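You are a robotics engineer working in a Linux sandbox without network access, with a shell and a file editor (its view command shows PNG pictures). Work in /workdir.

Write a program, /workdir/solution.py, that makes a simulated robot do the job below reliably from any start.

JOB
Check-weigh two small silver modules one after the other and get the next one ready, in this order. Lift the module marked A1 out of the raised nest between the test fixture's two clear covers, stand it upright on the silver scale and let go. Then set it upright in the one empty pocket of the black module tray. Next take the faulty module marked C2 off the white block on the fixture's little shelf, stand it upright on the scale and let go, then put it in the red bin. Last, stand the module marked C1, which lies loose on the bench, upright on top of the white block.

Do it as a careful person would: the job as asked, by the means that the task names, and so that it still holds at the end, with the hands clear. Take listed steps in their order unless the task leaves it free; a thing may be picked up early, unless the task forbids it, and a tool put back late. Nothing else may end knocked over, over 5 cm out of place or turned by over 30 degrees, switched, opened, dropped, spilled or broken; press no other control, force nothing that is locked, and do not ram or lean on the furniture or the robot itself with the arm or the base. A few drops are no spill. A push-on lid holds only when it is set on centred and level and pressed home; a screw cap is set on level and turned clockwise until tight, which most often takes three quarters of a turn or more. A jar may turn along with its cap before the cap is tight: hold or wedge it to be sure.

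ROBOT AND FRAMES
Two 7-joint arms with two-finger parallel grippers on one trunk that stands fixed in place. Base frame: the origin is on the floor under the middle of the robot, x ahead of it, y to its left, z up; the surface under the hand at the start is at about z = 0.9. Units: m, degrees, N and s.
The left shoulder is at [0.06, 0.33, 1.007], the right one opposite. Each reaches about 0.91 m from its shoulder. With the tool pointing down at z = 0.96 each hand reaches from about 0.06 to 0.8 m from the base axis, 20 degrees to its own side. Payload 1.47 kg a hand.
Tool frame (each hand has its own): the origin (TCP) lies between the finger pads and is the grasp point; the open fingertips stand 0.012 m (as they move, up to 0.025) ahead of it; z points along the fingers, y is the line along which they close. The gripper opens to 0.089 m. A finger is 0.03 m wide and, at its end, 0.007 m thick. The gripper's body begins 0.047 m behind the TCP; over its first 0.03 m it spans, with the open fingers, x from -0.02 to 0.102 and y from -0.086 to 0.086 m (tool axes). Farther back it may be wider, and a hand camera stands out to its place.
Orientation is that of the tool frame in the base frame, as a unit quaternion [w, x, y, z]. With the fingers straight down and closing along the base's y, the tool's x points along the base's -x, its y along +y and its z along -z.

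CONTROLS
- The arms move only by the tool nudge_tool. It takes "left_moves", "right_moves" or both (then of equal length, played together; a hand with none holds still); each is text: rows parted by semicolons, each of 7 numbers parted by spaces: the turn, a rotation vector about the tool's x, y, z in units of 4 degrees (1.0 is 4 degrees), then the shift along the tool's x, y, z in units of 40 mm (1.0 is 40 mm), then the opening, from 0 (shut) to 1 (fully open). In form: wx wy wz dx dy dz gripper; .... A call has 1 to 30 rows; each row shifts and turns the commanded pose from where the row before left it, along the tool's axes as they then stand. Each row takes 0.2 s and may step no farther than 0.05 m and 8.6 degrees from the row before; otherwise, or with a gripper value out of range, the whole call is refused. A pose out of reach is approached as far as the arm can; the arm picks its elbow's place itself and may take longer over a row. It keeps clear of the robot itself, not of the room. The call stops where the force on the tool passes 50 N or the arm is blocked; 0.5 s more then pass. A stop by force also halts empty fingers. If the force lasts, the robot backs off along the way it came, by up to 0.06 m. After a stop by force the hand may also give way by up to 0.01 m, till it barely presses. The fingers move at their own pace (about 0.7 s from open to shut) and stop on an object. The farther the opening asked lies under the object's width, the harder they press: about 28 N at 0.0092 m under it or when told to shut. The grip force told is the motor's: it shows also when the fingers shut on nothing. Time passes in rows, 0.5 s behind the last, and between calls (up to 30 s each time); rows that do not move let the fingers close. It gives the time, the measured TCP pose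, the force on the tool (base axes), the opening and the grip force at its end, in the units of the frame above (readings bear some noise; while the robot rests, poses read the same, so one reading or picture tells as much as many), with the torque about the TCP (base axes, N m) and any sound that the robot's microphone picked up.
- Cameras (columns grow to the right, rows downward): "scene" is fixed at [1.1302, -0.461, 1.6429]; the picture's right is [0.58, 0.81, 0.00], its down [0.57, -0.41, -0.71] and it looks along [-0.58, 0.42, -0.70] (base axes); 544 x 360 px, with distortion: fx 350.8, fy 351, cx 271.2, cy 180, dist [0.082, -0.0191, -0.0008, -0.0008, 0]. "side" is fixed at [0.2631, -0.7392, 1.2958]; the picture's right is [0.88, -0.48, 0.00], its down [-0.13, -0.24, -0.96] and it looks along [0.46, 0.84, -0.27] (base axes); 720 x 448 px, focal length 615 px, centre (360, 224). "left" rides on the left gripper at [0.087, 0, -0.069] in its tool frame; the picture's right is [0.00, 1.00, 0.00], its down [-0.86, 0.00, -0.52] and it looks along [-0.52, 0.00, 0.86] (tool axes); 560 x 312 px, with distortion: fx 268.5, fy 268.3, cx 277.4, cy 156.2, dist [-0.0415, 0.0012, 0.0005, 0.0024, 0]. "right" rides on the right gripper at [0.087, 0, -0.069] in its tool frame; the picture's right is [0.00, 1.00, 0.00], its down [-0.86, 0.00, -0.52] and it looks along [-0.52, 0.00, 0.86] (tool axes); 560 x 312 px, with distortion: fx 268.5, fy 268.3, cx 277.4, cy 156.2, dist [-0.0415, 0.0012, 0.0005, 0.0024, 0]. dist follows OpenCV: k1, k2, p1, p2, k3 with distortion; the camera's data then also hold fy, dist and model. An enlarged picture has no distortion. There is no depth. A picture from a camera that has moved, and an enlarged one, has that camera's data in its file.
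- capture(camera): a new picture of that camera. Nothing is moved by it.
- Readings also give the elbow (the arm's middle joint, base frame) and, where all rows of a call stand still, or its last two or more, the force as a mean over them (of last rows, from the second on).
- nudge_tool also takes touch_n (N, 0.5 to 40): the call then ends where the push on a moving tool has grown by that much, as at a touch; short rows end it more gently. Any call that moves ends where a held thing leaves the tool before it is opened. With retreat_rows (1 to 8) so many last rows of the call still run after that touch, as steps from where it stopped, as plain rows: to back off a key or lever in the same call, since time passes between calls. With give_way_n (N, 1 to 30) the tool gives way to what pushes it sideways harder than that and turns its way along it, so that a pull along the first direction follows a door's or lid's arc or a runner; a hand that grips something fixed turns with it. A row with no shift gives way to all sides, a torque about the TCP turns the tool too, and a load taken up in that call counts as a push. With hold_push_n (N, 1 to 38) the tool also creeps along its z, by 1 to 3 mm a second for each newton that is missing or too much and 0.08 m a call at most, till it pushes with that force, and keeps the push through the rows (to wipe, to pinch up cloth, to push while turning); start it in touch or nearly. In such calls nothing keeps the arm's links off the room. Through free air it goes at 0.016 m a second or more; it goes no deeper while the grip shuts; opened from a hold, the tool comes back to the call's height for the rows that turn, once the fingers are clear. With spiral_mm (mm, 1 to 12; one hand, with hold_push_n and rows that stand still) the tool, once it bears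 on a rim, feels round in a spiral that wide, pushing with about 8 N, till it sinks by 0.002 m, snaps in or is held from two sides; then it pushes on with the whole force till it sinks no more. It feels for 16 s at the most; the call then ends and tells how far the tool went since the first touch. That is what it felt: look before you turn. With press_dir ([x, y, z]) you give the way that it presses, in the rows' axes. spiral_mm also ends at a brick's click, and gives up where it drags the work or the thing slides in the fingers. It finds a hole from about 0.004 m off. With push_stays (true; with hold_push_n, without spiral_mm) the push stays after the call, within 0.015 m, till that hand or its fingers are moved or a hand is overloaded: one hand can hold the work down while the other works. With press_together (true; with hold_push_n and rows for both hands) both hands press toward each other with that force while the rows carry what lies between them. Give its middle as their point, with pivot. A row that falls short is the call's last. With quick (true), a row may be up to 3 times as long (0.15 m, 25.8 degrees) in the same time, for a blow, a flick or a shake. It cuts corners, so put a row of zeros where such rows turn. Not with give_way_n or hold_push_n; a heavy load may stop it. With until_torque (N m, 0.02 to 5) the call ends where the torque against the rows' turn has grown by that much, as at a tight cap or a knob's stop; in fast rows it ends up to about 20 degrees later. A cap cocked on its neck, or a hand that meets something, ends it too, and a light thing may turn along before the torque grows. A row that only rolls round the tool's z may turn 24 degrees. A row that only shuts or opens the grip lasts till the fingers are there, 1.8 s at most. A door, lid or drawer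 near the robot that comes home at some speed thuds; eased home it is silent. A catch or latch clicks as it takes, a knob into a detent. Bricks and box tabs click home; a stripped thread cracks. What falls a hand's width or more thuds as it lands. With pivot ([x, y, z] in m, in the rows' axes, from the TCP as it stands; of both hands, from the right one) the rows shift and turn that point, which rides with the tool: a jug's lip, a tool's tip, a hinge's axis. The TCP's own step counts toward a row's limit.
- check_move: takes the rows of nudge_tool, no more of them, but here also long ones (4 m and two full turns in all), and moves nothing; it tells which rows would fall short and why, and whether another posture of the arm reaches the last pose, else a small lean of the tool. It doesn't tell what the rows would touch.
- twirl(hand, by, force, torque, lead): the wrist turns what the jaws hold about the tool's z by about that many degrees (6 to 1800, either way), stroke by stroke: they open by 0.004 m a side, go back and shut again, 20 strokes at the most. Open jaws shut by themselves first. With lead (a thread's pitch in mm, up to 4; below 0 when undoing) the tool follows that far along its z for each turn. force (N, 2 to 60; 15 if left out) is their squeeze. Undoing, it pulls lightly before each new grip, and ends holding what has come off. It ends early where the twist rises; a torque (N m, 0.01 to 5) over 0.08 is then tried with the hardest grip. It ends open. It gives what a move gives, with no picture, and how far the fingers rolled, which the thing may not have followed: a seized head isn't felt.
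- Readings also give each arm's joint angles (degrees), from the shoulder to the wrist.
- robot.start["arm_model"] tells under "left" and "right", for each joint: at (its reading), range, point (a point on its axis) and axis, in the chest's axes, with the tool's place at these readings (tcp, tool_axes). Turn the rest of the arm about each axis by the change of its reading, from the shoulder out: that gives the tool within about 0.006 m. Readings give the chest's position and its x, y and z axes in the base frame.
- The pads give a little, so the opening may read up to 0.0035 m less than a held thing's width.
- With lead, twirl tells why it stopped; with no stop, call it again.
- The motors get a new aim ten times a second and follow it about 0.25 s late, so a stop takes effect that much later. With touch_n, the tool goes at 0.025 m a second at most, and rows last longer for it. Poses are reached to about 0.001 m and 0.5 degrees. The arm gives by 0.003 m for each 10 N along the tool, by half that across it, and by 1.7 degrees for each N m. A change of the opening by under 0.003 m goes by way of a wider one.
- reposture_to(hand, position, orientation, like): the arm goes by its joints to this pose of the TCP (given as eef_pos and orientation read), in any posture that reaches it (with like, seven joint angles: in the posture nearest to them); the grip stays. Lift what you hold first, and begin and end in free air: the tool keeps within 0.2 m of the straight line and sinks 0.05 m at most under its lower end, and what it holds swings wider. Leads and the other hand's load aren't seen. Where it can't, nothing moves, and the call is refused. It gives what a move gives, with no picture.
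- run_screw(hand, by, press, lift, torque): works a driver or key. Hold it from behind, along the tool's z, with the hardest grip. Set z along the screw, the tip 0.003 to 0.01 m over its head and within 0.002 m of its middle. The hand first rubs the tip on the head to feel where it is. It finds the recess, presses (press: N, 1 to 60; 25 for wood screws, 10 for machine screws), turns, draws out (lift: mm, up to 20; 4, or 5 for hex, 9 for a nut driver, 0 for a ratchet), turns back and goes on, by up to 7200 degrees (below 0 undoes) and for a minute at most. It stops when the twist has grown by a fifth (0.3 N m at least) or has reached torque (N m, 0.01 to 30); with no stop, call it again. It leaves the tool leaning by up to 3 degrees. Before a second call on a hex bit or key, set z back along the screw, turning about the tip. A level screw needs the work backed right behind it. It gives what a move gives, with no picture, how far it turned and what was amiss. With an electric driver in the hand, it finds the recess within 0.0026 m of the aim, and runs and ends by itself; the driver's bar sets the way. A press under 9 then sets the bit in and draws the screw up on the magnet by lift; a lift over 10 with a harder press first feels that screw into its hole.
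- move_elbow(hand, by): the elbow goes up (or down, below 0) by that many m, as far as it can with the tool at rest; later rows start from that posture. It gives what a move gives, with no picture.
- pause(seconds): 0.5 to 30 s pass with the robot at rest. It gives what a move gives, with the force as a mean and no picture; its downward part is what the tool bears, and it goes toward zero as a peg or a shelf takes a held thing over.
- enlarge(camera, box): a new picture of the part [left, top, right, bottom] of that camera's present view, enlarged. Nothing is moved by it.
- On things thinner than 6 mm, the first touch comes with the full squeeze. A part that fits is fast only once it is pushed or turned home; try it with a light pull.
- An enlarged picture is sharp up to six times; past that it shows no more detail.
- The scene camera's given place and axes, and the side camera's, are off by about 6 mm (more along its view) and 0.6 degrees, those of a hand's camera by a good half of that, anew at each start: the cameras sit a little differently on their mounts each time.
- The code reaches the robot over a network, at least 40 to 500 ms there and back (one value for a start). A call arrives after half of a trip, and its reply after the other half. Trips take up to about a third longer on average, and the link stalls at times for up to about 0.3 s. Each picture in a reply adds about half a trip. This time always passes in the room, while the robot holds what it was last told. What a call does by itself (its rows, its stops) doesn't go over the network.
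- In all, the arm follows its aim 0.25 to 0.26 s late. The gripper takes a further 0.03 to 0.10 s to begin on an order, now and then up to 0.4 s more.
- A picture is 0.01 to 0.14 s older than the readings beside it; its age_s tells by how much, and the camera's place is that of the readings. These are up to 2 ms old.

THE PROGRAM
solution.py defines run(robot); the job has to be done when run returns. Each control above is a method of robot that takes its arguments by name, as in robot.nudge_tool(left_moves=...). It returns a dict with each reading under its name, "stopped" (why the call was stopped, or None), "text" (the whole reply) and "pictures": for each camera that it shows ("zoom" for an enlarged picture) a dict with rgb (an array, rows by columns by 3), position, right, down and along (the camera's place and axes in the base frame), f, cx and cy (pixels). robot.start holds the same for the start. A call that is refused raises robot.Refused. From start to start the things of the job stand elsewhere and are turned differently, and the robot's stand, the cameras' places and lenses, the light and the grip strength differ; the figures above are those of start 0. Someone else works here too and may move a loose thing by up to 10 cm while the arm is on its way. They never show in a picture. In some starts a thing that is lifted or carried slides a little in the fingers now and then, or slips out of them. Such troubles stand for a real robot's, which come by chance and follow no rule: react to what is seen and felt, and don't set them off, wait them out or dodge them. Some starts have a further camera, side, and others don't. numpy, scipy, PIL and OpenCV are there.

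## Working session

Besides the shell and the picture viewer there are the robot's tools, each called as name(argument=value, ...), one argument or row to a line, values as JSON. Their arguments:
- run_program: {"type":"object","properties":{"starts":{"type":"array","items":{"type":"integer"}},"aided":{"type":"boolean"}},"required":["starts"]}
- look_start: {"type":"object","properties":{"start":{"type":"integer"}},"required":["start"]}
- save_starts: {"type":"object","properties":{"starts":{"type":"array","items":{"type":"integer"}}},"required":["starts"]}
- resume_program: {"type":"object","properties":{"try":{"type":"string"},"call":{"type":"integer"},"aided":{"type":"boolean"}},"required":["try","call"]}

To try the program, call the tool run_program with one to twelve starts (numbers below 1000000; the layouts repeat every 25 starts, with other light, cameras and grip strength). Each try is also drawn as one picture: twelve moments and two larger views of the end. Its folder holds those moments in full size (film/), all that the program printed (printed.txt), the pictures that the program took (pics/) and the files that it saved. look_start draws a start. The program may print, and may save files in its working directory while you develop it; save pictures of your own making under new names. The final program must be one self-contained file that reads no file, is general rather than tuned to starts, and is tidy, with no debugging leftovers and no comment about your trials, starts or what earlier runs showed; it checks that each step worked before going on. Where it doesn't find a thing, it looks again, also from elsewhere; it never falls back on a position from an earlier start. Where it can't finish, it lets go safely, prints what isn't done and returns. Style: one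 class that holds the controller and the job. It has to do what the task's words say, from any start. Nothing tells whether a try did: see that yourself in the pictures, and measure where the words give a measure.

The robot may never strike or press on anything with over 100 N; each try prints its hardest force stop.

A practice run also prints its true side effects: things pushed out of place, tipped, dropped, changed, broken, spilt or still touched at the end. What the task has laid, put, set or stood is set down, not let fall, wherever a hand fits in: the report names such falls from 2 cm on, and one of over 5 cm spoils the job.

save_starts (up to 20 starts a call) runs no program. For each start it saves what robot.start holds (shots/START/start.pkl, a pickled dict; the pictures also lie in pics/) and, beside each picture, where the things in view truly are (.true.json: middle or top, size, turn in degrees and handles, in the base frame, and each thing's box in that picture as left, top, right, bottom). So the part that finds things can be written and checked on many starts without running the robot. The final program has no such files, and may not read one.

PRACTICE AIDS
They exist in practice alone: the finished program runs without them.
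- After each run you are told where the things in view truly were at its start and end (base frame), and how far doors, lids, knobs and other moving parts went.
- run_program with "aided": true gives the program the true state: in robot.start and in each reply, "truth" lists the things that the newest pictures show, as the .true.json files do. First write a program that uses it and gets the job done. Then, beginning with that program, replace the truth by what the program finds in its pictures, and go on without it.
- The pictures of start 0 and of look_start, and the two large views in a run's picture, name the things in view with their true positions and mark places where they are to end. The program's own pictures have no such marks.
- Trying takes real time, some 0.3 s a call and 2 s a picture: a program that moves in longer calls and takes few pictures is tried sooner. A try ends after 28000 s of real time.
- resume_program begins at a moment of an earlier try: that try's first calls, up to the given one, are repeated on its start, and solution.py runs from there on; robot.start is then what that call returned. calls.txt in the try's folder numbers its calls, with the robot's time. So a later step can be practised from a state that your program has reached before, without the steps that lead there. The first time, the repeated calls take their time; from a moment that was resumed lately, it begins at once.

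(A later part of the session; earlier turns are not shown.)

run_program(
  starts=[100,101,102,103,104],
)

```text
start 100: the program ran to its end; ended at 407 s after 224 calls; force stops 0; side effects: none; picture: runs/021_start100/film.png
truly, at the start (base frame, m): small silver module middle [0.898, -0.229, 0.96], turned 90.0 degrees; bench scale pan top [0.588, -0.05, 0.919], turned -90.0 degrees; corner tray pocket top [0.71, 0.117, 0.904], turned -90.0 degrees; small silver module middle [0.699, -0.08, 0.987], turned 90.0 degrees; red reject bin top [0.422, 0.347, 0.902], turned -91.0 degrees; small silver module middle [0.634, -0.23, 0.915], turned 82.0 degrees; white setting block middle [0.699, -0.08, 0.964], turned 90.0 degrees; bench scale tare button middle [0.484, -0.105, 0.919], slid to -0.0 (shut 0.0, open 0.002); red reject bin middle [0.422, 0.347, 0.927], turned -91.0 degrees
truly, at the end (base frame, m): small silver module middle [0.709, 0.119, 0.918], turned 90.0 degrees; bench scale pan top [0.588, -0.05, 0.919], turned -90.0 degrees; corner tray pocket top [0.71, 0.117, 0.904], turned -90.0 degrees; small silver module middle [0.422, 0.347, 0.918], turned 88.0 degrees; red reject bin top [0.422, 0.347, 0.902], turned -91.0 degrees; small silver module middle [0.7, -0.079, 0.987], turned 91.0 degrees; white setting block middle [0.699, -0.08, 0.964], turned 90.0 degrees; red reject bin middle [0.422, 0.347, 0.927], turned -91.0 degrees
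truly, parts that move: bench scale tare button slides from 0 (shut) to 2 (open) mm: -0 at the start, -0 to -0 on the way, -0 at the end; right clamp lever turns from 0 (shut) to 59 (open) degrees: -0 at the start, -0 to -0 on the way, -0 at the end; insulation test cover turns from 0 (shut) to 100 (open) degrees: -0 at the start, -0 to -0 on the way, -0 at the end; right clamp bar turns from -3 (shut) to 90 (open) degrees: -1 at the start, -1 to -1 on the way, -1 at the end; programming cover turns from 0 (shut) to 100 (open) degrees: -0 at the start, -0 to -0 on the way, -0 at the end; red emergency stop slides from 0 (shut) to 8 (open) mm: 0 at the start, 0 to 0 on the way, 0 at the end; white reset key slides from 0 (shut) to 4 (open) mm: -0 at the start, -0 to -0 on the way, -0 at the end; test probe slides from 0 (shut) to 12 (open) mm: -0 at the start, -0 to -0 on the way, -0 at the end
A1 rests at the scale.
A1 rests at the tray.
C2 rests at the scale.
C2 rests at the bin.
C1 rests at the block.
A1 rests at the tray.
C2 rests at the bin.
Done: A1 and C2 are weighed, A1 is in the tray, C2 in the bin and C1 on the block.

start 101: the program ran to its end; ended at 324 s after 222 calls; force stops 0; side effects: none; picture: runs/021_start101/film.png
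truly, at the start (base frame, m): small silver module middle [0.898, -0.279, 0.96], turned 90.0 degrees; bench scale pan top [0.564, -0.1, 0.918], turned -90.0 degrees; corner tray pocket top [0.686, 0.067, 0.904], turned -90.0 degrees; small silver module middle [0.699, -0.13, 0.987], turned 90.0 degrees; red reject bin top [0.436, 0.215, 0.902], turned 86.0 degrees; small silver module middle [0.596, -0.27, 0.914], turned 90.0 degrees; white setting block middle [0.699, -0.13, 0.964], turned 90.0 degrees; bench scale tare button middle [0.46, -0.155, 0.919], slid to -0.0 (shut 0.0, open 0.002); red reject bin middle [0.436, 0.215, 0.927], turned 86.0 degrees; bench scale middle [0.546, -0.1, 0.909], turned -90.0 degrees; small silver module middle [0.686, 0.123, 0.918], turned -88.0 degrees; small silver module middle [0.686, 0.178, 0.918], turned -90.0 degrees
truly, at the end (base frame, m): small silver module middle [0.687, 0.067, 0.918], turned 90.0 degrees; bench scale pan top [0.564, -0.1, 0.918], turned -90.0 degrees; corner tray pocket top [0.686, 0.067, 0.904], turned -90.0 degrees; small silver module middle [0.438, 0.215, 0.918], turned 86.0 degrees; red reject bin top [0.436, 0.215, 0.902], turned 86.0 degrees; small silver module middle [0.698, -0.129, 0.987], turned 90.0 degrees; white setting block middle [0.699, -0.13, 0.964], turned 90.0 degrees; red reject bin middle [0.436, 0.215, 0.927], turned 86.0 degrees; bench scale tare button middle [0.46, -0.155, 0.919], slid to -0.0 (shut 0.0, open 0.002)
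truly, parts that move: bench scale tare button slides from 0 (shut) to 2 (open) mm: -0 at the start, -0 to -0 on the way, -0 at the end; right clamp lever turns from 0 (shut) to 59 (open) degrees: -0 at the start, -0 to -0 on the way, -0 at the end; right clamp bar turns from -3 (shut) to 90 (open) degrees: -1 at the start, -1 to -1 on the way, -1 at the end; insulation test cover turns from 0 (shut) to 100 (open) degrees: -0 at the start, -0 to -0 on the way, -0 at the end; red emergency stop slides from 0 (shut) to 8 (open) mm: 0 at the start, 0 to 0 on the way, 0 at the end; white reset key slides from 0 (shut) to 4 (open) mm: -0 at the start, -0 to -0 on the way, -0 at the end; yellow insulation key slides from 0 (shut) to 4 (open) mm: -0 at the start, -0 to -0 on the way, -0 at the end; programming cover turns from 0 (shut) to 100 (open) degrees: -0 at the start, -0 to -0 on the way, -0 at the end
A1 rests at the scale.
A1 rests at the tray.
C2 rests at the scale.
C2 rests at the bin.
C1 rests at the block.
A1 rests at the tray.
C2 rests at the bin.
Done: A1 and C2 are weighed, A1 is in the tray, C2 in the bin and C1 on the block.

start 102: the program ran to its end; ended at 323 s after 221 calls; force stops 0; side effects: none; picture: runs/021_start102/film.png
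truly, at the start (base frame, m): small silver module middle [0.848, -0.279, 0.96], turned 90.0 degrees; bench scale pan top [0.528, -0.1, 0.918], turned -90.0 degrees; corner tray pocket top [0.65, 0.068, 0.904], turned -90.0 degrees; small silver module middle [0.649, -0.129, 0.987], turned 90.0 degrees; red reject bin top [0.436, 0.179, 0.902], turned 104.0 degrees; small silver module middle [0.576, -0.284, 0.914], turned -64.0 degrees; white setting block middle [0.649, -0.129, 0.964], turned 90.0 degrees; bench scale tare button middle [0.424, -0.155, 0.919], slid to -0.0 (shut 0.0, open 0.002); bench scale middle [0.51, -0.1, 0.909], turned -90.0 degrees; red reject bin middle [0.436, 0.179, 0.927], turned 104.0 degrees
truly, at the end (base frame, m): small silver module middle [0.649, 0.068, 0.918], turned 90.0 degrees; bench scale pan top [0.528, -0.1, 0.918], turned -90.0 degrees; corner tray pocket top [0.65, 0.068, 0.904], turned -90.0 degrees; small silver module middle [0.435, 0.18, 0.918], turned 104.0 degrees; red reject bin top [0.436, 0.179, 0.902], turned 104.0 degrees; small silver module middle [0.65, -0.129, 0.987], turned -89.0 degrees; white setting block middle [0.649, -0.129, 0.964], turned 90.0 degrees; red reject bin middle [0.436, 0.179, 0.927], turned 104.0 degrees; bench scale tare button middle [0.424, -0.155, 0.919], slid to -0.0 (shut 0.0, open 0.002)
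truly, parts that move: bench scale tare button slides from 0 (shut) to 2 (open) mm: -0 at the start, -0 to -0 on the way, -0 at the end; right clamp lever turns from 0 (shut) to 59 (open) degrees: -0 at the start, -0 to -0 on the way, -0 at the end; insulation test cover turns from 0 (shut) to 100 (open) degrees: -0 at the start, -0 to -0 on the way, -0 at the end; right clamp bar turns from -3 (shut) to 90 (open) degrees: -1 at the start, -1 to -1 on the way, -1 at the end; test probe slides from 0 (shut) to 12 (open) mm: -0 at the start, -0 to -0 on the way, -0 at the end; red emergency stop slides from 0 (shut) to 8 (open) mm: 0 at the start, 0 to 0 on the way, 0 at the end; white reset key slides from 0 (shut) to 4 (open) mm: -0 at the start, -0 to -0 on the way, -0 at the end; yellow insulation key slides from 0 (shut) to 4 (open) mm: -0 at the start, -0 to -0 on the way, -0 at the end
A1 rests at the scale.
A1 rests at the tray.
C2 rests at the scale.
C2 rests at the bin.
C1 rests at the block.
A1 rests at the tray.
C2 rests at the bin.
Done: A1 and C2 are weighed, A1 is in the tray, C2 in the bin and C1 on the block.

start 103: the program ran to its end; ended at 418 s after 219 calls; force stops 0; side effects: none; picture: runs/021_start103/film.png
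truly, at the start (base frame, m): small silver module middle [0.848, -0.229, 0.96], turned 90.0 degrees; bench scale pan top [0.504, -0.05, 0.918], turned -90.0 degrees; corner tray pocket top [0.626, 0.118, 0.904], turned -90.0 degrees; small silver module middle [0.649, -0.079, 0.987], turned 90.0 degrees; red reject bin top [0.403, 0.14, 0.902], turned 86.0 degrees; small silver module middle [0.577, -0.201, 0.914], turned 43.0 degrees; white setting block middle [0.649, -0.079, 0.964], turned 90.0 degrees; red reject bin middle [0.403, 0.14, 0.927], turned 86.0 degrees; bench scale tare button middle [0.4, -0.105, 0.919], slid to -0.0 (shut 0.0, open 0.002); bench scale middle [0.486, -0.05, 0.909], turned -90.0 degrees; small silver module middle [0.626, 0.173, 0.918], turned -88.0 degrees; small silver module middle [0.626, 0.228, 0.918], turned -90.0 degrees; small silver module middle [0.626, 0.283, 0.918], turned -92.0 degrees; black module tray middle [0.656, 0.2, 0.906], turned -90.0 degrees; small silver module middle [0.686, 0.118, 0.918], turned -87.0 degrees; small silver module middle [0.686, 0.173, 0.918], turned -89.0 degrees
truly, at the end (base frame, m): small silver module middle [0.628, 0.118, 0.918], turned 89.0 degrees; bench scale pan top [0.504, -0.05, 0.918], turned -90.0 degrees; corner tray pocket top [0.626, 0.118, 0.904], turned -90.0 degrees; small silver module middle [0.403, 0.139, 0.918], turned 87.0 degrees; red reject bin top [0.403, 0.14, 0.902], turned 86.0 degrees; small silver module middle [0.65, -0.079, 0.987], turned 91.0 degrees; white setting block middle [0.649, -0.079, 0.964], turned 90.0 degrees; red reject bin middle [0.403, 0.14, 0.927], turned 86.0 degrees; small silver module middle [0.626, 0.283, 0.918], turned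 -92.0 degrees; bench scale tare button middle [0.4, -0.105, 0.919], slid to -0.0 (shut 0.0, open 0.002); small silver module middle [0.626, 0.228, 0.918], turned -90.0 degrees
truly, parts that move: bench scale tare button slides from 0 (shut) to 2 (open) mm: -0 at the start, -0 to -0 on the way, -0 at the end; insulation test cover turns from 0 (shut) to 100 (open) degrees: -0 at the start, -0 to -0 on the way, -0 at the end; right clamp lever turns from 0 (shut) to 59 (open) degrees: -0 at the start, -0 to -0 on the way, -0 at the end; right clamp bar turns from -3 (shut) to 90 (open) degrees: -1 at the start, -1 to -1 on the way, -1 at the end; programming cover turns from 0 (shut) to 100 (open) degrees: -0 at the start, -0 to -0 on the way, -0 at the end; test probe slides from 0 (shut) to 12 (open) mm: -0 at the start, -0 to -0 on the way, -0 at the end; red emergency stop slides from 0 (shut) to 8 (open) mm: 0 at the start, 0 to 0 on the way, 0 at the end; white reset key slides from 0 (shut) to 4 (open) mm: -0 at the start, -0 to -0 on the way, -0 at the end
A1 rests at the scale.
A1 rests at the tray.
C2 rests at the scale.
C2 rests at the bin.
C1 rests at the block.
A1 rests at the tray.
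C2 rests at the bin.
Done: A1 and C2 are weighed, A1 is in the tray, C2 in the bin and C1 on the block.

start 104: the program ran to its end; ended at 369 s after 224 calls; force stops 0; side effects: none; picture: runs/021_start104/film.png
truly, at the start (base frame, m): small silver module middle [0.848, -0.279, 0.96], turned 90.0 degrees; bench scale pan top [0.523, -0.1, 0.918], turned -90.0 degrees; corner tray pocket top [0.645, 0.068, 0.904], turned -90.0 degrees; small silver module middle [0.649, -0.129, 0.987], turned 90.0 degrees; red reject bin top [0.434, 0.315, 0.902], turned 22.0 degrees; small silver module middle [0.555, -0.27, 0.914], turned 90.0 degrees; white setting block middle [0.649, -0.129, 0.964], turned 90.0 degrees; red reject bin middle [0.434, 0.315, 0.927], turned 22.0 degrees; bench scale tare button middle [0.419, -0.155, 0.919], slid to -0.0 (shut 0.0, open 0.002); bench scale middle [0.505, -0.1, 0.909], turned -90.0 degrees; small silver module middle [0.645, 0.123, 0.918], turned -88.0 degrees; small silver module middle [0.645, 0.178, 0.918], turned -90.0 degrees; small silver module middle [0.645, 0.233, 0.918], turned -92.0 degrees; black module tray middle [0.675, 0.15, 0.906], turned -90.0 degrees; small silver module middle [0.705, 0.123, 0.918], turned -89.0 degrees; small silver module middle [0.705, 0.178, 0.918], turned -91.0 degrees
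truly, at the end (base frame, m): small silver module middle [0.644, 0.066, 0.918], turned 89.0 degrees; bench scale pan top [0.523, -0.1, 0.918], turned -90.0 degrees; corner tray pocket top [0.645, 0.068, 0.904], turned -90.0 degrees; small silver module middle [0.433, 0.315, 0.918], turned 112.0 degrees; red reject bin top [0.434, 0.315, 0.902], turned 22.0 degrees; small silver module middle [0.65, -0.129, 0.987], turned 90.0 degrees; white setting block middle [0.649, -0.129, 0.964], turned 90.0 degrees; red reject bin middle [0.434, 0.315, 0.927], turned 22.0 degrees; bench scale tare button middle [0.419, -0.155, 0.919], slid to -0.0 (shut 0.0, open 0.002); green circuit board middle [0.661, 0.531, 0.91], turned 93.0 degrees
truly, parts that move: bench scale tare button slides from 0 (shut) to 2 (open) mm: -0 at the start, -0 to -0 on the way, -0 at the end; right clamp lever turns from 0 (shut) to 59 (open) degrees: -0 at the start, -0 to -0 on the way, -0 at the end; insulation test cover turns from 0 (shut) to 100 (open) degrees: -0 at the start, -0 to -0 on the way, -0 at the end; right clamp bar turns from -3 (shut) to 90 (open) degrees: -1 at the start, -1 to -1 on the way, -1 at the end; test probe slides from 0 (shut) to 12 (open) mm: -0 at the start, -0 to -0 on the way, -0 at the end; red emergency stop slides from 0 (shut) to 8 (open) mm: 0 at the start, 0 to 0 on the way, 0 at the end; white reset key slides from 0 (shut) to 4 (open) mm: -0 at the start, -0 to -0 on the way, -0 at the end; yellow insulation key slides from 0 (shut) to 4 (open) mm: -0 at the start, -0 to -0 on the way, -0 at the end
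A1 rests at the scale.
A1 rests at the tray.
C2 rests at the scale.
C2 rests at the bin.
C1 rests at the block.
A1 rests at the tray.
C2 rests at the bin.
Done: A1 and C2 are weighed, A1 is in the tray, C2 in the bin and C1 on the block.
```

View /workdir/runs/021_start103/film.png

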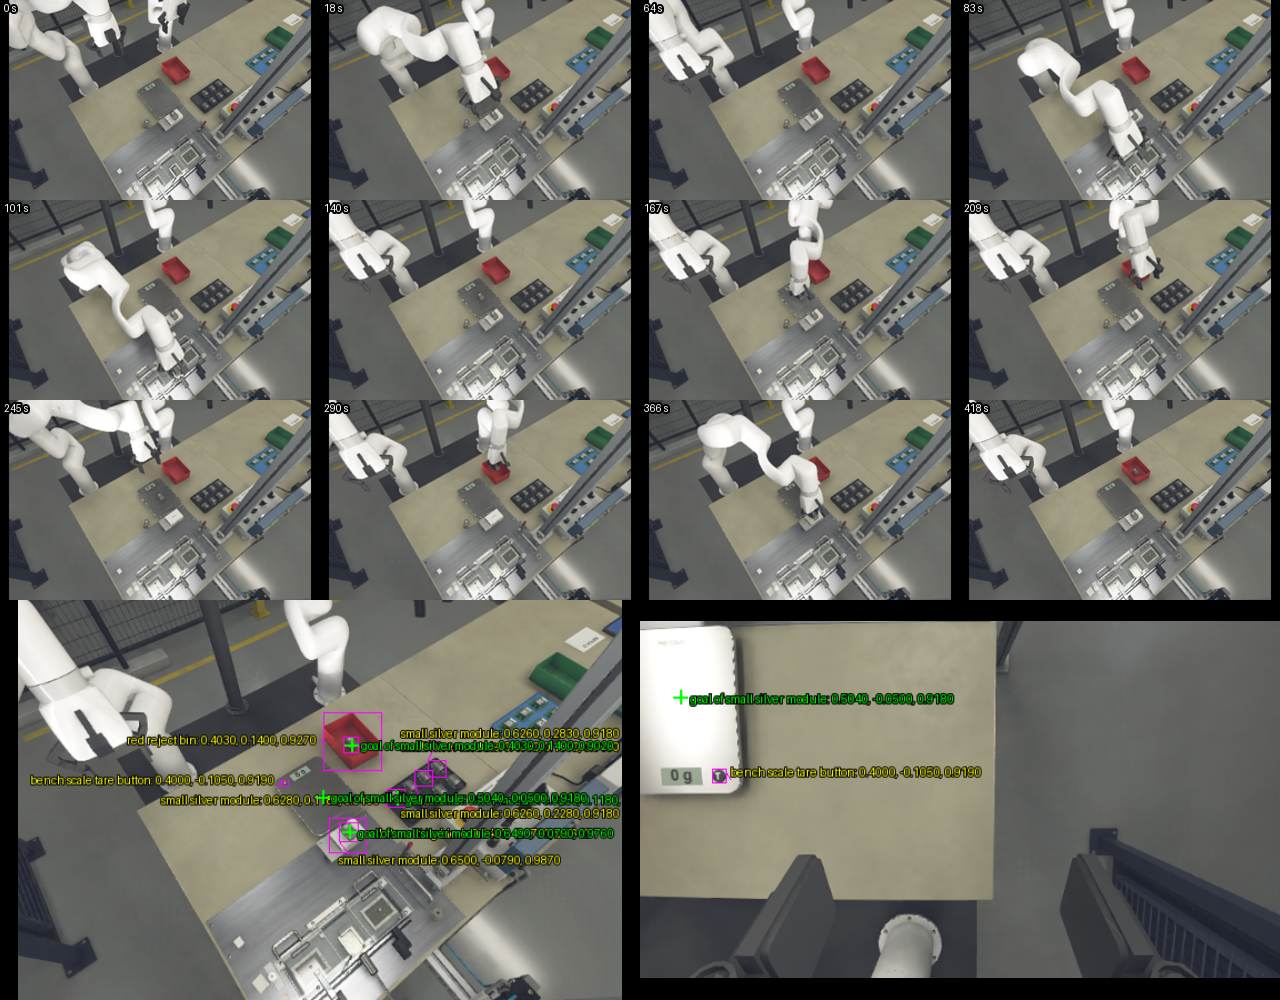

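run_program(
  starts=[105,106,107,108,109],
)

```text
start 105: the program ran to its end; ended at 323 s after 228 calls; force stops 0; side effects: none; picture: runs/022_start105/film.png
truly, at the start (base frame, m): small silver module middle [0.898, -0.229, 0.96], turned 90.0 degrees; bench scale pan top [0.564, -0.05, 0.918], turned -90.0 degrees; corner tray pocket top [0.686, 0.117, 0.904], turned -90.0 degrees; small silver module middle [0.699, -0.08, 0.987], turned 90.0 degrees; red reject bin top [0.367, 0.158, 0.902], turned 5.0 degrees; small silver module middle [0.596, -0.22, 0.914], turned 90.0 degrees; white setting block middle [0.699, -0.08, 0.964], turned 90.0 degrees; red reject bin middle [0.367, 0.158, 0.927], turned 5.0 degrees; bench scale tare button middle [0.46, -0.105, 0.919], slid to -0.0 (shut 0.0, open 0.002); bench scale middle [0.546, -0.05, 0.909], turned -90.0 degrees; small silver module middle [0.686, 0.173, 0.918], turned -88.0 degrees; small silver module middle [0.686, 0.228, 0.918], turned -90.0 degrees
truly, at the end (base frame, m): small silver module middle [0.687, 0.117, 0.918], turned 90.0 degrees; bench scale pan top [0.564, -0.05, 0.918], turned -90.0 degrees; corner tray pocket top [0.686, 0.117, 0.904], turned -90.0 degrees; small silver module middle [0.367, 0.158, 0.918], turned 95.0 degrees; red reject bin top [0.367, 0.158, 0.902], turned 5.0 degrees; small silver module middle [0.7, -0.079, 0.987], turned 90.0 degrees; white setting block middle [0.699, -0.08, 0.964], turned 90.0 degrees; red reject bin middle [0.367, 0.158, 0.927], turned 5.0 degrees; bench scale tare button middle [0.46, -0.105, 0.919], slid to -0.0 (shut 0.0, open 0.002)
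truly, parts that move: bench scale tare button slides from 0 (shut) to 2 (open) mm: -0 at the start, -0 to -0 on the way, -0 at the end; right clamp lever turns from 0 (shut) to 59 (open) degrees: -0 at the start, -0 to -0 on the way, -0 at the end; insulation test cover turns from 0 (shut) to 100 (open) degrees: -0 at the start, -0 to -0 on the way, -0 at the end; right clamp bar turns from -3 (shut) to 90 (open) degrees: -1 at the start, -1 to -1 on the way, -1 at the end; programming cover turns from 0 (shut) to 100 (open) degrees: -0 at the start, -0 to -0 on the way, -0 at the end; red emergency stop slides from 0 (shut) to 8 (open) mm: 0 at the start, 0 to 0 on the way, 0 at the end; white reset key slides from 0 (shut) to 4 (open) mm: -0 at the start, -0 to -0 on the way, -0 at the end; test probe slides from 0 (shut) to 12 (open) mm: -0 at the start, -0 to -0 on the way, -0 at the end
A1 rests at the scale.
A1 rests at the tray.
C2 rests at the scale.
C2 rests at the bin.
C1 rests at the block.
A1 rests at the tray.
C2 rests at the bin.
Done: A1 and C2 are weighed, A1 is in the tray, C2 in the bin and C1 on the block.

start 106: the program ran to its end; ended at 345 s after 220 calls; force stops 0; side effects: none; picture: runs/022_start106/film.png
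truly, at the start (base frame, m): small silver module middle [0.898, -0.229, 0.96], turned 90.0 degrees; bench scale pan top [0.562, -0.05, 0.918], turned -90.0 degrees; corner tray pocket top [0.684, 0.117, 0.904], turned -90.0 degrees; small silver module middle [0.699, -0.08, 0.987], turned 90.0 degrees; red reject bin top [0.413, 0.329, 0.902], turned 155.0 degrees; small silver module middle [0.594, -0.22, 0.914], turned 90.0 degrees; white setting block middle [0.699, -0.08, 0.964], turned 90.0 degrees; red reject bin middle [0.413, 0.329, 0.927], turned 155.0 degrees; bench scale tare button middle [0.458, -0.105, 0.919], slid to -0.0 (shut 0.0, open 0.002); bench scale middle [0.544, -0.05, 0.909], turned -90.0 degrees; small silver module middle [0.684, 0.173, 0.918], turned -88.0 degrees; small silver module middle [0.684, 0.228, 0.918], turned -90.0 degrees; small silver module middle [0.684, 0.283, 0.918], turned -92.0 degrees
truly, at the end (base frame, m): small silver module middle [0.684, 0.119, 0.918], turned 90.0 degrees; bench scale pan top [0.562, -0.05, 0.918], turned -90.0 degrees; corner tray pocket top [0.684, 0.117, 0.904], turned -90.0 degrees; small silver module middle [0.413, 0.33, 0.918], turned 65.0 degrees; red reject bin top [0.413, 0.329, 0.902], turned 155.0 degrees; small silver module middle [0.699, -0.079, 0.987], turned 90.0 degrees; white setting block middle [0.699, -0.08, 0.964], turned 90.0 degrees; red reject bin middle [0.413, 0.329, 0.927], turned 155.0 degrees; bench scale tare button middle [0.458, -0.105, 0.919], slid to -0.0 (shut 0.0, open 0.002)
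truly, parts that move: bench scale tare button slides from 0 (shut) to 2 (open) mm: -0 at the start, -0 to -0 on the way, -0 at the end; right clamp lever turns from 0 (shut) to 59 (open) degrees: -0 at the start, -0 to -0 on the way, -0 at the end; insulation test cover turns from 0 (shut) to 100 (open) degrees: -0 at the start, -0 to -0 on the way, -0 at the end; right clamp bar turns from -3 (shut) to 90 (open) degrees: -1 at the start, -1 to -1 on the way, -1 at the end; programming cover turns from 0 (shut) to 100 (open) degrees: -0 at the start, -0 to -0 on the way, -0 at the end; red emergency stop slides from 0 (shut) to 8 (open) mm: 0 at the start, 0 to 0 on the way, 0 at the end; white reset key slides from 0 (shut) to 4 (open) mm: -0 at the start, -0 to -0 on the way, -0 at the end; test probe slides from 0 (shut) to 12 (open) mm: -0 at the start, -0 to -0 on the way, -0 at the end
A1 rests at the scale.
A1 rests at the tray.
C2 rests at the scale.
C2 rests at the bin.
C1 rests at the block.
A1 rests at the tray.
C2 rests at the bin.
Done: A1 and C2 are weighed, A1 is in the tray, C2 in the bin and C1 on the block.

start 107: the program ran to its end; ended at 337 s after 241 calls; force stops 0; side effects: none; picture: runs/022_start107/film.png
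truly, at the start (base frame, m): small silver module middle [0.848, -0.229, 0.96], turned 90.0 degrees; bench scale pan top [0.503, -0.05, 0.918], turned -90.0 degrees; corner tray pocket top [0.625, 0.118, 0.904], turned -90.0 degrees; small silver module middle [0.649, -0.079, 0.987], turned 90.0 degrees; red reject bin top [0.39, 0.171, 0.902], turned 120.0 degrees; small silver module middle [0.555, -0.218, 0.914], turned -165.0 degrees; white setting block middle [0.649, -0.079, 0.964], turned 90.0 degrees; red reject bin middle [0.39, 0.171, 0.927], turned 120.0 degrees; bench scale middle [0.485, -0.05, 0.909], turned -90.0 degrees; bench scale tare button middle [0.399, -0.105, 0.919], slid to -0.0 (shut 0.0, open 0.002); small silver module middle [0.625, 0.173, 0.918], turned -88.0 degrees; small silver module middle [0.625, 0.228, 0.918], turned -90.0 degrees; small silver module middle [0.625, 0.283, 0.918], turned -92.0 degrees
truly, at the end (base frame, m): small silver module middle [0.627, 0.118, 0.918], turned 90.0 degrees; bench scale pan top [0.503, -0.05, 0.918], turned -90.0 degrees; corner tray pocket top [0.625, 0.118, 0.904], turned -90.0 degrees; small silver module middle [0.39, 0.171, 0.918], turned 119.0 degrees; red reject bin top [0.39, 0.171, 0.902], turned 120.0 degrees; small silver module middle [0.65, -0.079, 0.987], turned -89.0 degrees; white setting block middle [0.649, -0.079, 0.964], turned 90.0 degrees; red reject bin middle [0.39, 0.171, 0.927], turned 120.0 degrees; small silver module middle [0.625, 0.283, 0.918], turned -92.0 degrees; bench scale tare button middle [0.399, -0.105, 0.919], slid to -0.0 (shut 0.0, open 0.002); small silver module middle [0.625, 0.228, 0.918], turned -90.0 degrees; green circuit board middle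 [0.641, 0.581, 0.91], turned 93.0 degrees
truly, parts that move: bench scale tare button slides from 0 (shut) to 2 (open) mm: -0 at the start, -0 to -0 on the way, -0 at the end; insulation test cover turns from 0 (shut) to 100 (open) degrees: -0 at the start, -0 to -0 on the way, -0 at the end; right clamp lever turns from 0 (shut) to 59 (open) degrees: -0 at the start, -0 to -0 on the way, -0 at the end; right clamp bar turns from -3 (shut) to 90 (open) degrees: -1 at the start, -1 to -1 on the way, -1 at the end; programming cover turns from 0 (shut) to 100 (open) degrees: -0 at the start, -0 to -0 on the way, -0 at the end; test probe slides from 0 (shut) to 12 (open) mm: -0 at the start, -0 to -0 on the way, -0 at the end; red emergency stop slides from 0 (shut) to 8 (open) mm: 0 at the start, 0 to 0 on the way, 0 at the end; white reset key slides from 0 (shut) to 4 (open) mm: -0 at the start, -0 to -0 on the way, -0 at the end
A1 rests at the scale.
A1 rests at the tray.
C2 rests at the scale.
C2 rests at the bin.
The module slipped out of the fingers.
C1 rests at the block.
A1 rests at the tray.
C2 rests at the bin.
Done: A1 and C2 are weighed, A1 is in the tray, C2 in the bin and C1 on the block.

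start 108: the program ran to its end; ended at 416 s after 247 calls; force stops 0; side effects: none; picture: runs/022_start108/film.png
truly, at the start (base frame, m): small silver module middle [0.848, -0.229, 0.96], turned 90.0 degrees; bench scale pan top [0.51, -0.05, 0.918], turned -90.0 degrees; corner tray pocket top [0.632, 0.117, 0.904], turned -90.0 degrees; small silver module middle [0.649, -0.08, 0.987], turned 90.0 degrees; red reject bin top [0.434, 0.204, 0.902], turned -134.0 degrees; small silver module middle [0.572, -0.229, 0.914], turned -38.0 degrees; white setting block middle [0.649, -0.08, 0.964], turned 90.0 degrees; red reject bin middle [0.434, 0.204, 0.927], turned -134.0 degrees; bench scale middle [0.492, -0.05, 0.909], turned -90.0 degrees; bench scale tare button middle [0.406, -0.105, 0.919], slid to -0.0 (shut 0.0, open 0.002); small silver module middle [0.632, 0.173, 0.918], turned -88.0 degrees; small silver module middle [0.632, 0.228, 0.918], turned -90.0 degrees; small silver module middle [0.632, 0.283, 0.918], turned -92.0 degrees; black module tray middle [0.662, 0.2, 0.906], turned -90.0 degrees; small silver module middle [0.692, 0.118, 0.918], turned -87.0 degrees; small silver module middle [0.692, 0.173, 0.918], turned -89.0 degrees
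truly, at the end (base frame, m): small silver module middle [0.629, 0.119, 0.918], turned 89.0 degrees; bench scale pan top [0.51, -0.05, 0.918], turned -90.0 degrees; corner tray pocket top [0.632, 0.117, 0.904], turned -90.0 degrees; small silver module middle [0.431, 0.207, 0.918], turned 46.0 degrees; red reject bin top [0.434, 0.204, 0.902], turned -133.0 degrees; small silver module middle [0.648, -0.081, 0.987], turned -90.0 degrees; white setting block middle [0.649, -0.08, 0.964], turned 90.0 degrees; red reject bin middle [0.434, 0.204, 0.927], turned -133.0 degrees; small silver module middle [0.632, 0.282, 0.918], turned -92.0 degrees; bench scale tare button middle [0.406, -0.105, 0.919], slid to -0.0 (shut 0.0, open 0.002)
truly, parts that move: bench scale tare button slides from 0 (shut) to 2 (open) mm: -0 at the start, -0 to -0 on the way, -0 at the end; right clamp lever turns from 0 (shut) to 59 (open) degrees: -0 at the start, -0 to -0 on the way, -0 at the end; insulation test cover turns from 0 (shut) to 100 (open) degrees: -0 at the start, -0 to -0 on the way, -0 at the end; right clamp bar turns from -3 (shut) to 90 (open) degrees: -1 at the start, -1 to -1 on the way, -1 at the end; programming cover turns from 0 (shut) to 100 (open) degrees: -0 at the start, -0 to -0 on the way, -0 at the end; test probe slides from 0 (shut) to 12 (open) mm: -0 at the start, -0 to -0 on the way, -0 at the end; red emergency stop slides from 0 (shut) to 8 (open) mm: 0 at the start, 0 to 0 on the way, 0 at the end; white reset key slides from 0 (shut) to 4 (open) mm: -0 at the start, -0 to -0 on the way, -0 at the end
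A1 rests at the scale.
A1 rests at the tray.
C2 rests at the scale.
C2 rests at the bin.
The module slipped out of the fingers.
C1 rests at the block.
A1 rests at the tray.
C2 rests at the bin.
Done: A1 and C2 are weighed, A1 is in the tray, C2 in the bin and C1 on the block.

start 109: the program ran to its end; ended at 393 s after 215 calls; force stops 0; side effects: none; picture: runs/022_start109/film.png
truly, at the start (base frame, m): small silver module middle [0.848, -0.229, 0.96], turned 90.0 degrees; bench scale pan top [0.507, -0.05, 0.918], turned -90.0 degrees; corner tray pocket top [0.629, 0.117, 0.904], turned -90.0 degrees; small silver module middle [0.649, -0.08, 0.987], turned 90.0 degrees; red reject bin top [0.45, 0.289, 0.902], turned -96.0 degrees; small silver module middle [0.563, -0.226, 0.914], turned -61.0 degrees; white setting block middle [0.649, -0.08, 0.964], turned 90.0 degrees; bench scale tare button middle [0.403, -0.105, 0.919], slid to -0.0 (shut 0.0, open 0.002); red reject bin middle [0.45, 0.289, 0.927], turned -96.0 degrees; bench scale middle [0.489, -0.05, 0.909], turned -90.0 degrees
truly, at the end (base frame, m): small silver module middle [0.629, 0.118, 0.918], turned 90.0 degrees; bench scale pan top [0.507, -0.05, 0.918], turned -90.0 degrees; corner tray pocket top [0.629, 0.117, 0.904], turned -90.0 degrees; small silver module middle [0.449, 0.29, 0.918], turned 85.0 degrees; red reject bin top [0.45, 0.289, 0.902], turned -96.0 degrees; small silver module middle [0.65, -0.079, 0.987], turned -90.0 degrees; white setting block middle [0.649, -0.08, 0.964], turned 90.0 degrees; red reject bin middle [0.45, 0.289, 0.927], turned -96.0 degrees; small silver module middle [0.629, 0.282, 0.918], turned -92.0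 degrees; bench scale tare button middle [0.403, -0.105, 0.919], slid to -0.0 (shut 0.0, open 0.002); small silver module middle [0.629, 0.227, 0.918], turned -90.0 degrees
truly, parts that move: bench scale tare button slides from 0 (shut) to 2 (open) mm: -0 at the start, -0 to -0 on the way, -0 at the end; insulation test cover turns from 0 (shut) to 100 (open) degrees: -0 at the start, -0 to -0 on the way, -0 at the end; right clamp lever turns from 0 (shut) to 59 (open) degrees: -0 at the start, -0 to -0 on the way, -0 at the end; right clamp bar turns from -3 (shut) to 90 (open) degrees: -1 at the start, -1 to -1 on the way, -1 at the end; programming cover turns from 0 (shut) to 100 (open) degrees: -0 at the start, -0 to -0 on the way, -0 at the end; test probe slides from 0 (shut) to 12 (open) mm: -0 at the start, -0 to -0 on the way, -0 at the end; red emergency stop slides from 0 (shut) to 8 (open) mm: 0 at the start, 0 to 0 on the way, 0 at the end; white reset key slides from 0 (shut) to 4 (open) mm: -0 at the start, -0 to -0 on the way, -0 at the end
A1 rests at the scale.
A1 rests at the tray.
C2 rests at the scale.
C2 rests at the bin.
C1 rests at the block.
A1 rests at the tray.
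C2 rests at the bin.
Done: A1 and C2 are weighed, A1 is in the tray, C2 in the bin and C1 on the block.
```

run_program(
  starts=[110,111,112,113,114],
)

```text
start 110: the program ran to its end; ended at 477 s after 235 calls; force stops 0; side effects: none; picture: runs/023_start110/film.png
truly, at the start (base frame, m): small silver module middle [0.898, -0.279, 0.96], turned 90.0 degrees; bench scale pan top [0.549, -0.1, 0.918], turned -90.0 degrees; corner tray pocket top [0.671, 0.067, 0.904], turned -90.0 degrees; small silver module middle [0.699, -0.13, 0.987], turned 90.0 degrees; red reject bin top [0.416, 0.188, 0.902], turned 39.0 degrees; small silver module middle [0.572, -0.26, 0.914], turned -14.0 degrees; white setting block middle [0.699, -0.13, 0.964], turned 90.0 degrees; red reject bin middle [0.416, 0.188, 0.927], turned 39.0 degrees; bench scale middle [0.531, -0.1, 0.909], turned -90.0 degrees; bench scale tare button middle [0.445, -0.155, 0.919], slid to -0.0 (shut 0.0, open 0.002); small silver module middle [0.671, 0.123, 0.918], turned -88.0 degrees; small silver module middle [0.671, 0.178, 0.918], turned -90.0 degrees; small silver module middle [0.671, 0.233, 0.918], turned -92.0 degrees; black module tray middle [0.701, 0.15, 0.906], turned -90.0 degrees; small silver module middle [0.731, 0.123, 0.918], turned -89.0 degrees; small silver module middle [0.731, 0.068, 0.918], turned -87.0 degrees
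truly, at the end (base frame, m): small silver module middle [0.67, 0.07, 0.918], turned 91.0 degrees; bench scale pan top [0.549, -0.1, 0.918], turned -90.0 degrees; corner tray pocket top [0.671, 0.067, 0.904], turned -90.0 degrees; small silver module middle [0.416, 0.19, 0.918], turned 129.0 degrees; red reject bin top [0.416, 0.188, 0.902], turned 39.0 degrees; small silver module middle [0.703, -0.128, 0.987], turned -90.0 degrees; white setting block middle [0.699, -0.13, 0.964], turned 90.0 degrees; red reject bin middle [0.416, 0.188, 0.927], turned 39.0 degrees; bench scale tare button middle [0.445, -0.155, 0.919], slid to -0.0 (shut 0.0, open 0.002)
truly, parts that move: bench scale tare button slides from 0 (shut) to 2 (open) mm: -0 at the start, -0 to -0 on the way, -0 at the end; right clamp lever turns from 0 (shut) to 59 (open) degrees: -0 at the start, -0 to -0 on the way, -0 at the end; right clamp bar turns from -3 (shut) to 90 (open) degrees: -1 at the start, -1 to -1 on the way, -1 at the end; insulation test cover turns from 0 (shut) to 100 (open) degrees: -0 at the start, -0 to -0 on the way, -0 at the end; red emergency stop slides from 0 (shut) to 8 (open) mm: 0 at the start, 0 to 0 on the way, 0 at the end; white reset key slides from 0 (shut) to 4 (open) mm: -0 at the start, -0 to -0 on the way, -0 at the end; programming cover turns from 0 (shut) to 100 (open) degrees: -0 at the start, -0 to -0 on the way, -0 at the end; test probe slides from 0 (shut) to 12 (open) mm: -0 at the start, -0 to -0 on the way, -0 at the end
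A1 rests at the scale.
A1 rests at the tray.
C2 rests at the scale.
C2 rests at the bin.
C1 rests at the block.
A1 rests at the tray.
C2 rests at the bin.
Done: A1 and C2 are weighed, A1 is in the tray, C2 in the bin and C1 on the block.

start 111: the program ran to its end; ended at 500 s after 288 calls; force stops 0; side effects: none; picture: runs/023_start111/film.png
truly, at the start (base frame, m): small silver module middle [0.848, -0.329, 0.96], turned 90.0 degrees; bench scale pan top [0.513, -0.15, 0.918], turned -90.0 degrees; corner tray pocket top [0.635, 0.018, 0.904], turned -90.0 degrees; small silver module middle [0.649, -0.179, 0.987], turned 90.0 degrees; red reject bin top [0.463, 0.305, 0.902], turned 164.0 degrees; small silver module middle [0.545, -0.32, 0.914], turned 90.0 degrees; white setting block middle [0.649, -0.179, 0.964], turned 90.0 degrees; bench scale tare button middle [0.409, -0.205, 0.919], slid to -0.0 (shut 0.0, open 0.002); bench scale middle [0.495, -0.15, 0.909], turned -90.0 degrees; red reject bin middle [0.463, 0.305, 0.927], turned 164.0 degrees; small silver module middle [0.635, 0.128, 0.918], turned -90.0 degrees; small silver module middle [0.635, 0.073, 0.918], turned -88.0 degrees; small silver module middle [0.635, 0.183, 0.918], turned -92.0 degrees; black module tray middle [0.665, 0.1, 0.906], turned -90.0 degrees; small silver module middle [0.695, 0.128, 0.918], turned -91.0 degrees; small silver module middle [0.695, 0.073, 0.918], turned -89.0 degrees
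truly, at the end (base frame, m): small silver module middle [0.635, 0.019, 0.918], turned 89.0 degrees; bench scale pan top [0.513, -0.15, 0.918], turned -90.0 degrees; corner tray pocket top [0.635, 0.018, 0.904], turned -90.0 degrees; small silver module middle [0.464, 0.308, 0.918], turned 74.0 degrees; red reject bin top [0.463, 0.305, 0.902], turned 164.0 degrees; small silver module middle [0.649, -0.18, 0.987], turned 91.0 degrees; white setting block middle [0.649, -0.179, 0.964], turned 90.0 degrees; red reject bin middle [0.463, 0.305, 0.927], turned 164.0 degrees; bench scale tare button middle [0.409, -0.205, 0.919], slid to -0.0 (shut 0.0, open 0.002); green circuit board middle [0.651, 0.481, 0.91], turned 93.0 degrees; bench scale middle [0.495, -0.15, 0.909], turned -90.0 degrees; green circuit board middle [0.651, 0.555, 0.91], turned 94.0 degrees
truly, parts that move: bench scale tare button slides from 0 (shut) to 2 (open) mm: -0 at the start, -0 to -0 on the way, -0 at the end; right clamp lever turns from 0 (shut) to 59 (open) degrees: -0 at the start, -0 to -0 on the way, -0 at the end; right clamp bar turns from -3 (shut) to 90 (open) degrees: -1 at the start, -1 to -1 on the way, -1 at the end; insulation test cover turns from 0 (shut) to 100 (open) degrees: -0 at the start, -0 to -0 on the way, -0 at the end; red emergency stop slides from 0 (shut) to 8 (open) mm: 0 at the start, 0 to 0 on the way, 0 at the end; yellow insulation key slides from 0 (shut) to 4 (open) mm: -0 at the start, -0 to -0 on the way, -0 at the end; white reset key slides from 0 (shut) to 4 (open) mm: -0 at the start, -0 to -0 on the way, -0 at the end; blue program key slides from 0 (shut) to 4 (open) mm: -0 at the start, -0 to -0 on the way, -0 at the end
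The module slipped out of the fingers.
A1 rests at the scale.
A1 rests at the tray.
C2 rests at the scale.
C2 rests at the bin.
C1 rests at the block.
A1 rests at the tray.
C2 rests at the bin.
Done: A1 and C2 are weighed, A1 is in the tray, C2 in the bin and C1 on the block.

start 112: the program ran to its end; ended at 1304 s after 900 calls; force stops 0; side effects: setting block tipped; setting block was pushed out of place; picture: runs/023_start112/film.png
truly, at the start (base frame, m): small silver module middle [0.848, -0.229, 0.96], turned 90.0 degrees; bench scale pan top [0.5, -0.05, 0.918], turned -90.0 degrees; corner tray pocket top [0.622, 0.118, 0.904], turned -90.0 degrees; small silver module middle [0.649, -0.079, 0.987], turned 90.0 degrees; red reject bin top [0.369, 0.159, 0.902], turned 82.0 degrees; small silver module middle [0.55, -0.206, 0.914], turned 111.0 degrees; white setting block middle [0.649, -0.079, 0.964], turned 90.0 degrees; red reject bin middle [0.369, 0.159, 0.927], turned 82.0 degrees; bench scale middle [0.482, -0.05, 0.909], turned -90.0 degrees; bench scale tare button middle [0.396, -0.105, 0.919], slid to -0.0 (shut 0.0, open 0.002); small silver module middle [0.622, 0.173, 0.918], turned -88.0 degrees; small silver module middle [0.622, 0.228, 0.918], turned -90.0 degrees; small silver module middle [0.682, 0.118, 0.918], turned -87.0 degrees; black module tray middle [0.652, 0.2, 0.906], turned -90.0 degrees; small silver module middle [0.622, 0.283, 0.918], turned -92.0 degrees; small silver module middle [0.682, 0.173, 0.918], turned -89.0 degrees
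truly, at the end (base frame, m): small silver module middle [0.622, 0.118, 0.918], turned 90.0 degrees; bench scale pan top [0.5, -0.05, 0.918], turned -90.0 degrees; corner tray pocket top [0.622, 0.118, 0.904], turned -90.0 degrees; small silver module middle [0.369, 0.16, 0.918], turned 83.0 degrees; red reject bin top [0.369, 0.159, 0.902], turned 82.0 degrees; small silver module middle [0.556, -0.207, 0.914], turned 110.0 degrees; white setting block middle [0.726, -0.094, 0.911], turned 90.0 degrees; red reject bin middle [0.369, 0.159, 0.927], turned 82.0 degrees; small silver module middle [0.622, 0.283, 0.918], turned -92.0 degrees; bench scale tare button middle [0.396, -0.105, 0.919], slid to -0.0 (shut 0.0, open 0.002); small silver module middle [0.622, 0.228, 0.918], turned -90.0 degrees; green circuit board middle [0.638, 0.581, 0.91], turned 93.0 degrees
truly, parts that move: bench scale tare button slides from 0 (shut) to 2 (open) mm: -0 at the start, -0 to -0 on the way, -0 at the end; insulation test cover turns from 0 (shut) to 100 (open) degrees: -0 at the start, -0 to -0 on the way, -0 at the end; right clamp lever turns from 0 (shut) to 59 (open) degrees: -0 at the start, -0 to -0 on the way, -0 at the end; right clamp bar turns from -3 (shut) to 90 (open) degrees: -1 at the start, -1 to -1 on the way, -1 at the end; programming cover turns from 0 (shut) to 100 (open) degrees: -0 at the start, -0 to -0 on the way, -0 at the end; test probe slides from 0 (shut) to 12 (open) mm: -0 at the start, -0 to -0 on the way, -0 at the end; red emergency stop slides from 0 (shut) to 8 (open) mm: 0 at the start, 0 to 0 on the way, 0 at the end; white reset key slides from 0 (shut) to 4 (open) mm: -0 at the start, -0 to -0 on the way, -0 at the end
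module did not touch down where it should; lifting it again.
The module did not touch down where it should; lifting it again.
The module did not touch down where it should; lifting it again.
C2 rests at the scale.
C2 rests at the bin.
The module did not touch down where it should; lifting it again.
The module did not touch down where it should; lifting it again.
The module did not touch down where it should; lifting it again.
The module did not touch down where it should; lifting it again.
The module did not touch down where it should; lifting it again.
The module did not touch down where it should; lifting it again.
The module did not touch down where it should; lifting it again.
The module did not touch down where it should; lifting it again.
The module did not touch down where it should; lifting it again.
The module did not touch down where it should; lifting it again.
The module did not touch down where it should; lifting it again.
The module did not touch down where it should; lifting it again.
The module did not touch down where it should; lifting it again.
The module did not touch down where it should; lifting it again.
The module did not touch down where it should; lifting it again.
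The module slipped out of the fingers.
The module did not touch down where it should; lifting it again.
The module did not touch down where it should; lifting it again.
The module did not touch down where it should; lifting it again.
The module did not touch down where it should; lifting it again.
The module did not touch down where it should; lifting it again.
The module did not touch down where it should; lifting it again.
The module did not touch down where it should; lifting it again.
The module did not touch down where it should; lifting it again.
The module did not touch down where it should; lifting it again.
The module did not touch down where it should; lifting it again.
The module did not touch down where it should; lifting it again.
The module did not touch down where it should; lifting it again.
The module did not touch down where it should; lifting it again.
The module did not touch down where it should; lifting it again.
The module did not touch down where it should; lifting it again.
The module did not touch down where it should; lifting it again.
The module did not touch down where it should; lifting it again.
The module did not touch down where it should; lifting it again.
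Not done: C1 to the block. Stopped because C1 did not come to rest at the block.

start 113: the program ran to its end; ended at 350 s after 221 calls; force stops 0; side effects: none; picture: runs/023_start113/film.png
truly, at the start (base frame, m): small silver module middle [0.848, -0.279, 0.96], turned 90.0 degrees; bench scale pan top [0.524, -0.1, 0.918], turned -90.0 degrees; corner tray pocket top [0.646, 0.067, 0.904], turned -90.0 degrees; small silver module middle [0.649, -0.13, 0.987], turned 90.0 degrees; red reject bin top [0.414, 0.304, 0.902], turned -180.0 degrees; small silver module middle [0.581, -0.279, 0.915], turned 42.0 degrees; white setting block middle [0.649, -0.13, 0.964], turned 90.0 degrees; bench scale middle [0.506, -0.1, 0.909], turned -90.0 degrees; red reject bin middle [0.414, 0.304, 0.927], turned -180.0 degrees; bench scale tare button middle [0.42, -0.155, 0.919], slid to -0.0 (shut 0.0, open 0.002); small silver module middle [0.646, 0.123, 0.918], turned -88.0 degrees; small silver module middle [0.646, 0.178, 0.918], turned -90.0 degrees; small silver module middle [0.646, 0.233, 0.918], turned -92.0 degrees; black module tray middle [0.676, 0.15, 0.906], turned -90.0 degrees; small silver module middle [0.706, 0.068, 0.918], turned -87.0 degrees; small silver module middle [0.706, 0.123, 0.918], turned -89.0 degrees
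truly, at the end (base frame, m): small silver module middle [0.645, 0.068, 0.918], turned 90.0 degrees; bench scale pan top [0.524, -0.1, 0.918], turned -90.0 degrees; corner tray pocket top [0.646, 0.068, 0.904], turned -90.0 degrees; small silver module middle [0.414, 0.304, 0.918], turned 90.0 degrees; red reject bin top [0.414, 0.304, 0.902], turned -180.0 degrees; small silver module middle [0.649, -0.129, 0.987], turned 91.0 degrees; white setting block middle [0.649, -0.13, 0.964], turned 90.0 degrees; red reject bin middle [0.414, 0.304, 0.927], turned -180.0 degrees; bench scale tare button middle [0.42, -0.155, 0.919], slid to -0.0 (shut 0.0, open 0.002); green circuit board middle [0.662, 0.531, 0.91], turned 93.0 degrees
truly, parts that move: bench scale tare button slides from 0 (shut) to 2 (open) mm: -0 at the start, -0 to -0 on the way, -0 at the end; right clamp lever turns from 0 (shut) to 59 (open) degrees: -0 at the start, -0 to -0 on the way, -0 at the end; insulation test cover turns from 0 (shut) to 100 (open) degrees: -0 at the start, -0 to -0 on the way, -0 at the end; right clamp bar turns from -3 (shut) to 90 (open) degrees: -1 at the start, -1 to -1 on the way, -1 at the end; test probe slides from 0 (shut) to 12 (open) mm: -0 at the start, -0 to -0 on the way, -0 at the end; red emergency stop slides from 0 (shut) to 8 (open) mm: 0 at the start, 0 to 0 on the way, 0 at the end; white reset key slides from 0 (shut) to 4 (open) mm: -0 at the start, -0 to -0 on the way, -0 at the end; yellow insulation key slides from 0 (shut) to 4 (open) mm: -0 at the start, -0 to -0 on the way, -0 at the end
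A1 rests at the scale.
A1 rests at the tray.
C2 rests at the scale.
C2 rests at the bin.
C1 rests at the block.
A1 rests at the tray.
C2 rests at the bin.
Done: A1 and C2 are weighed, A1 is in the tray, C2 in the bin and C1 on the block.

start 114: the simulator could not run this start; take another
```

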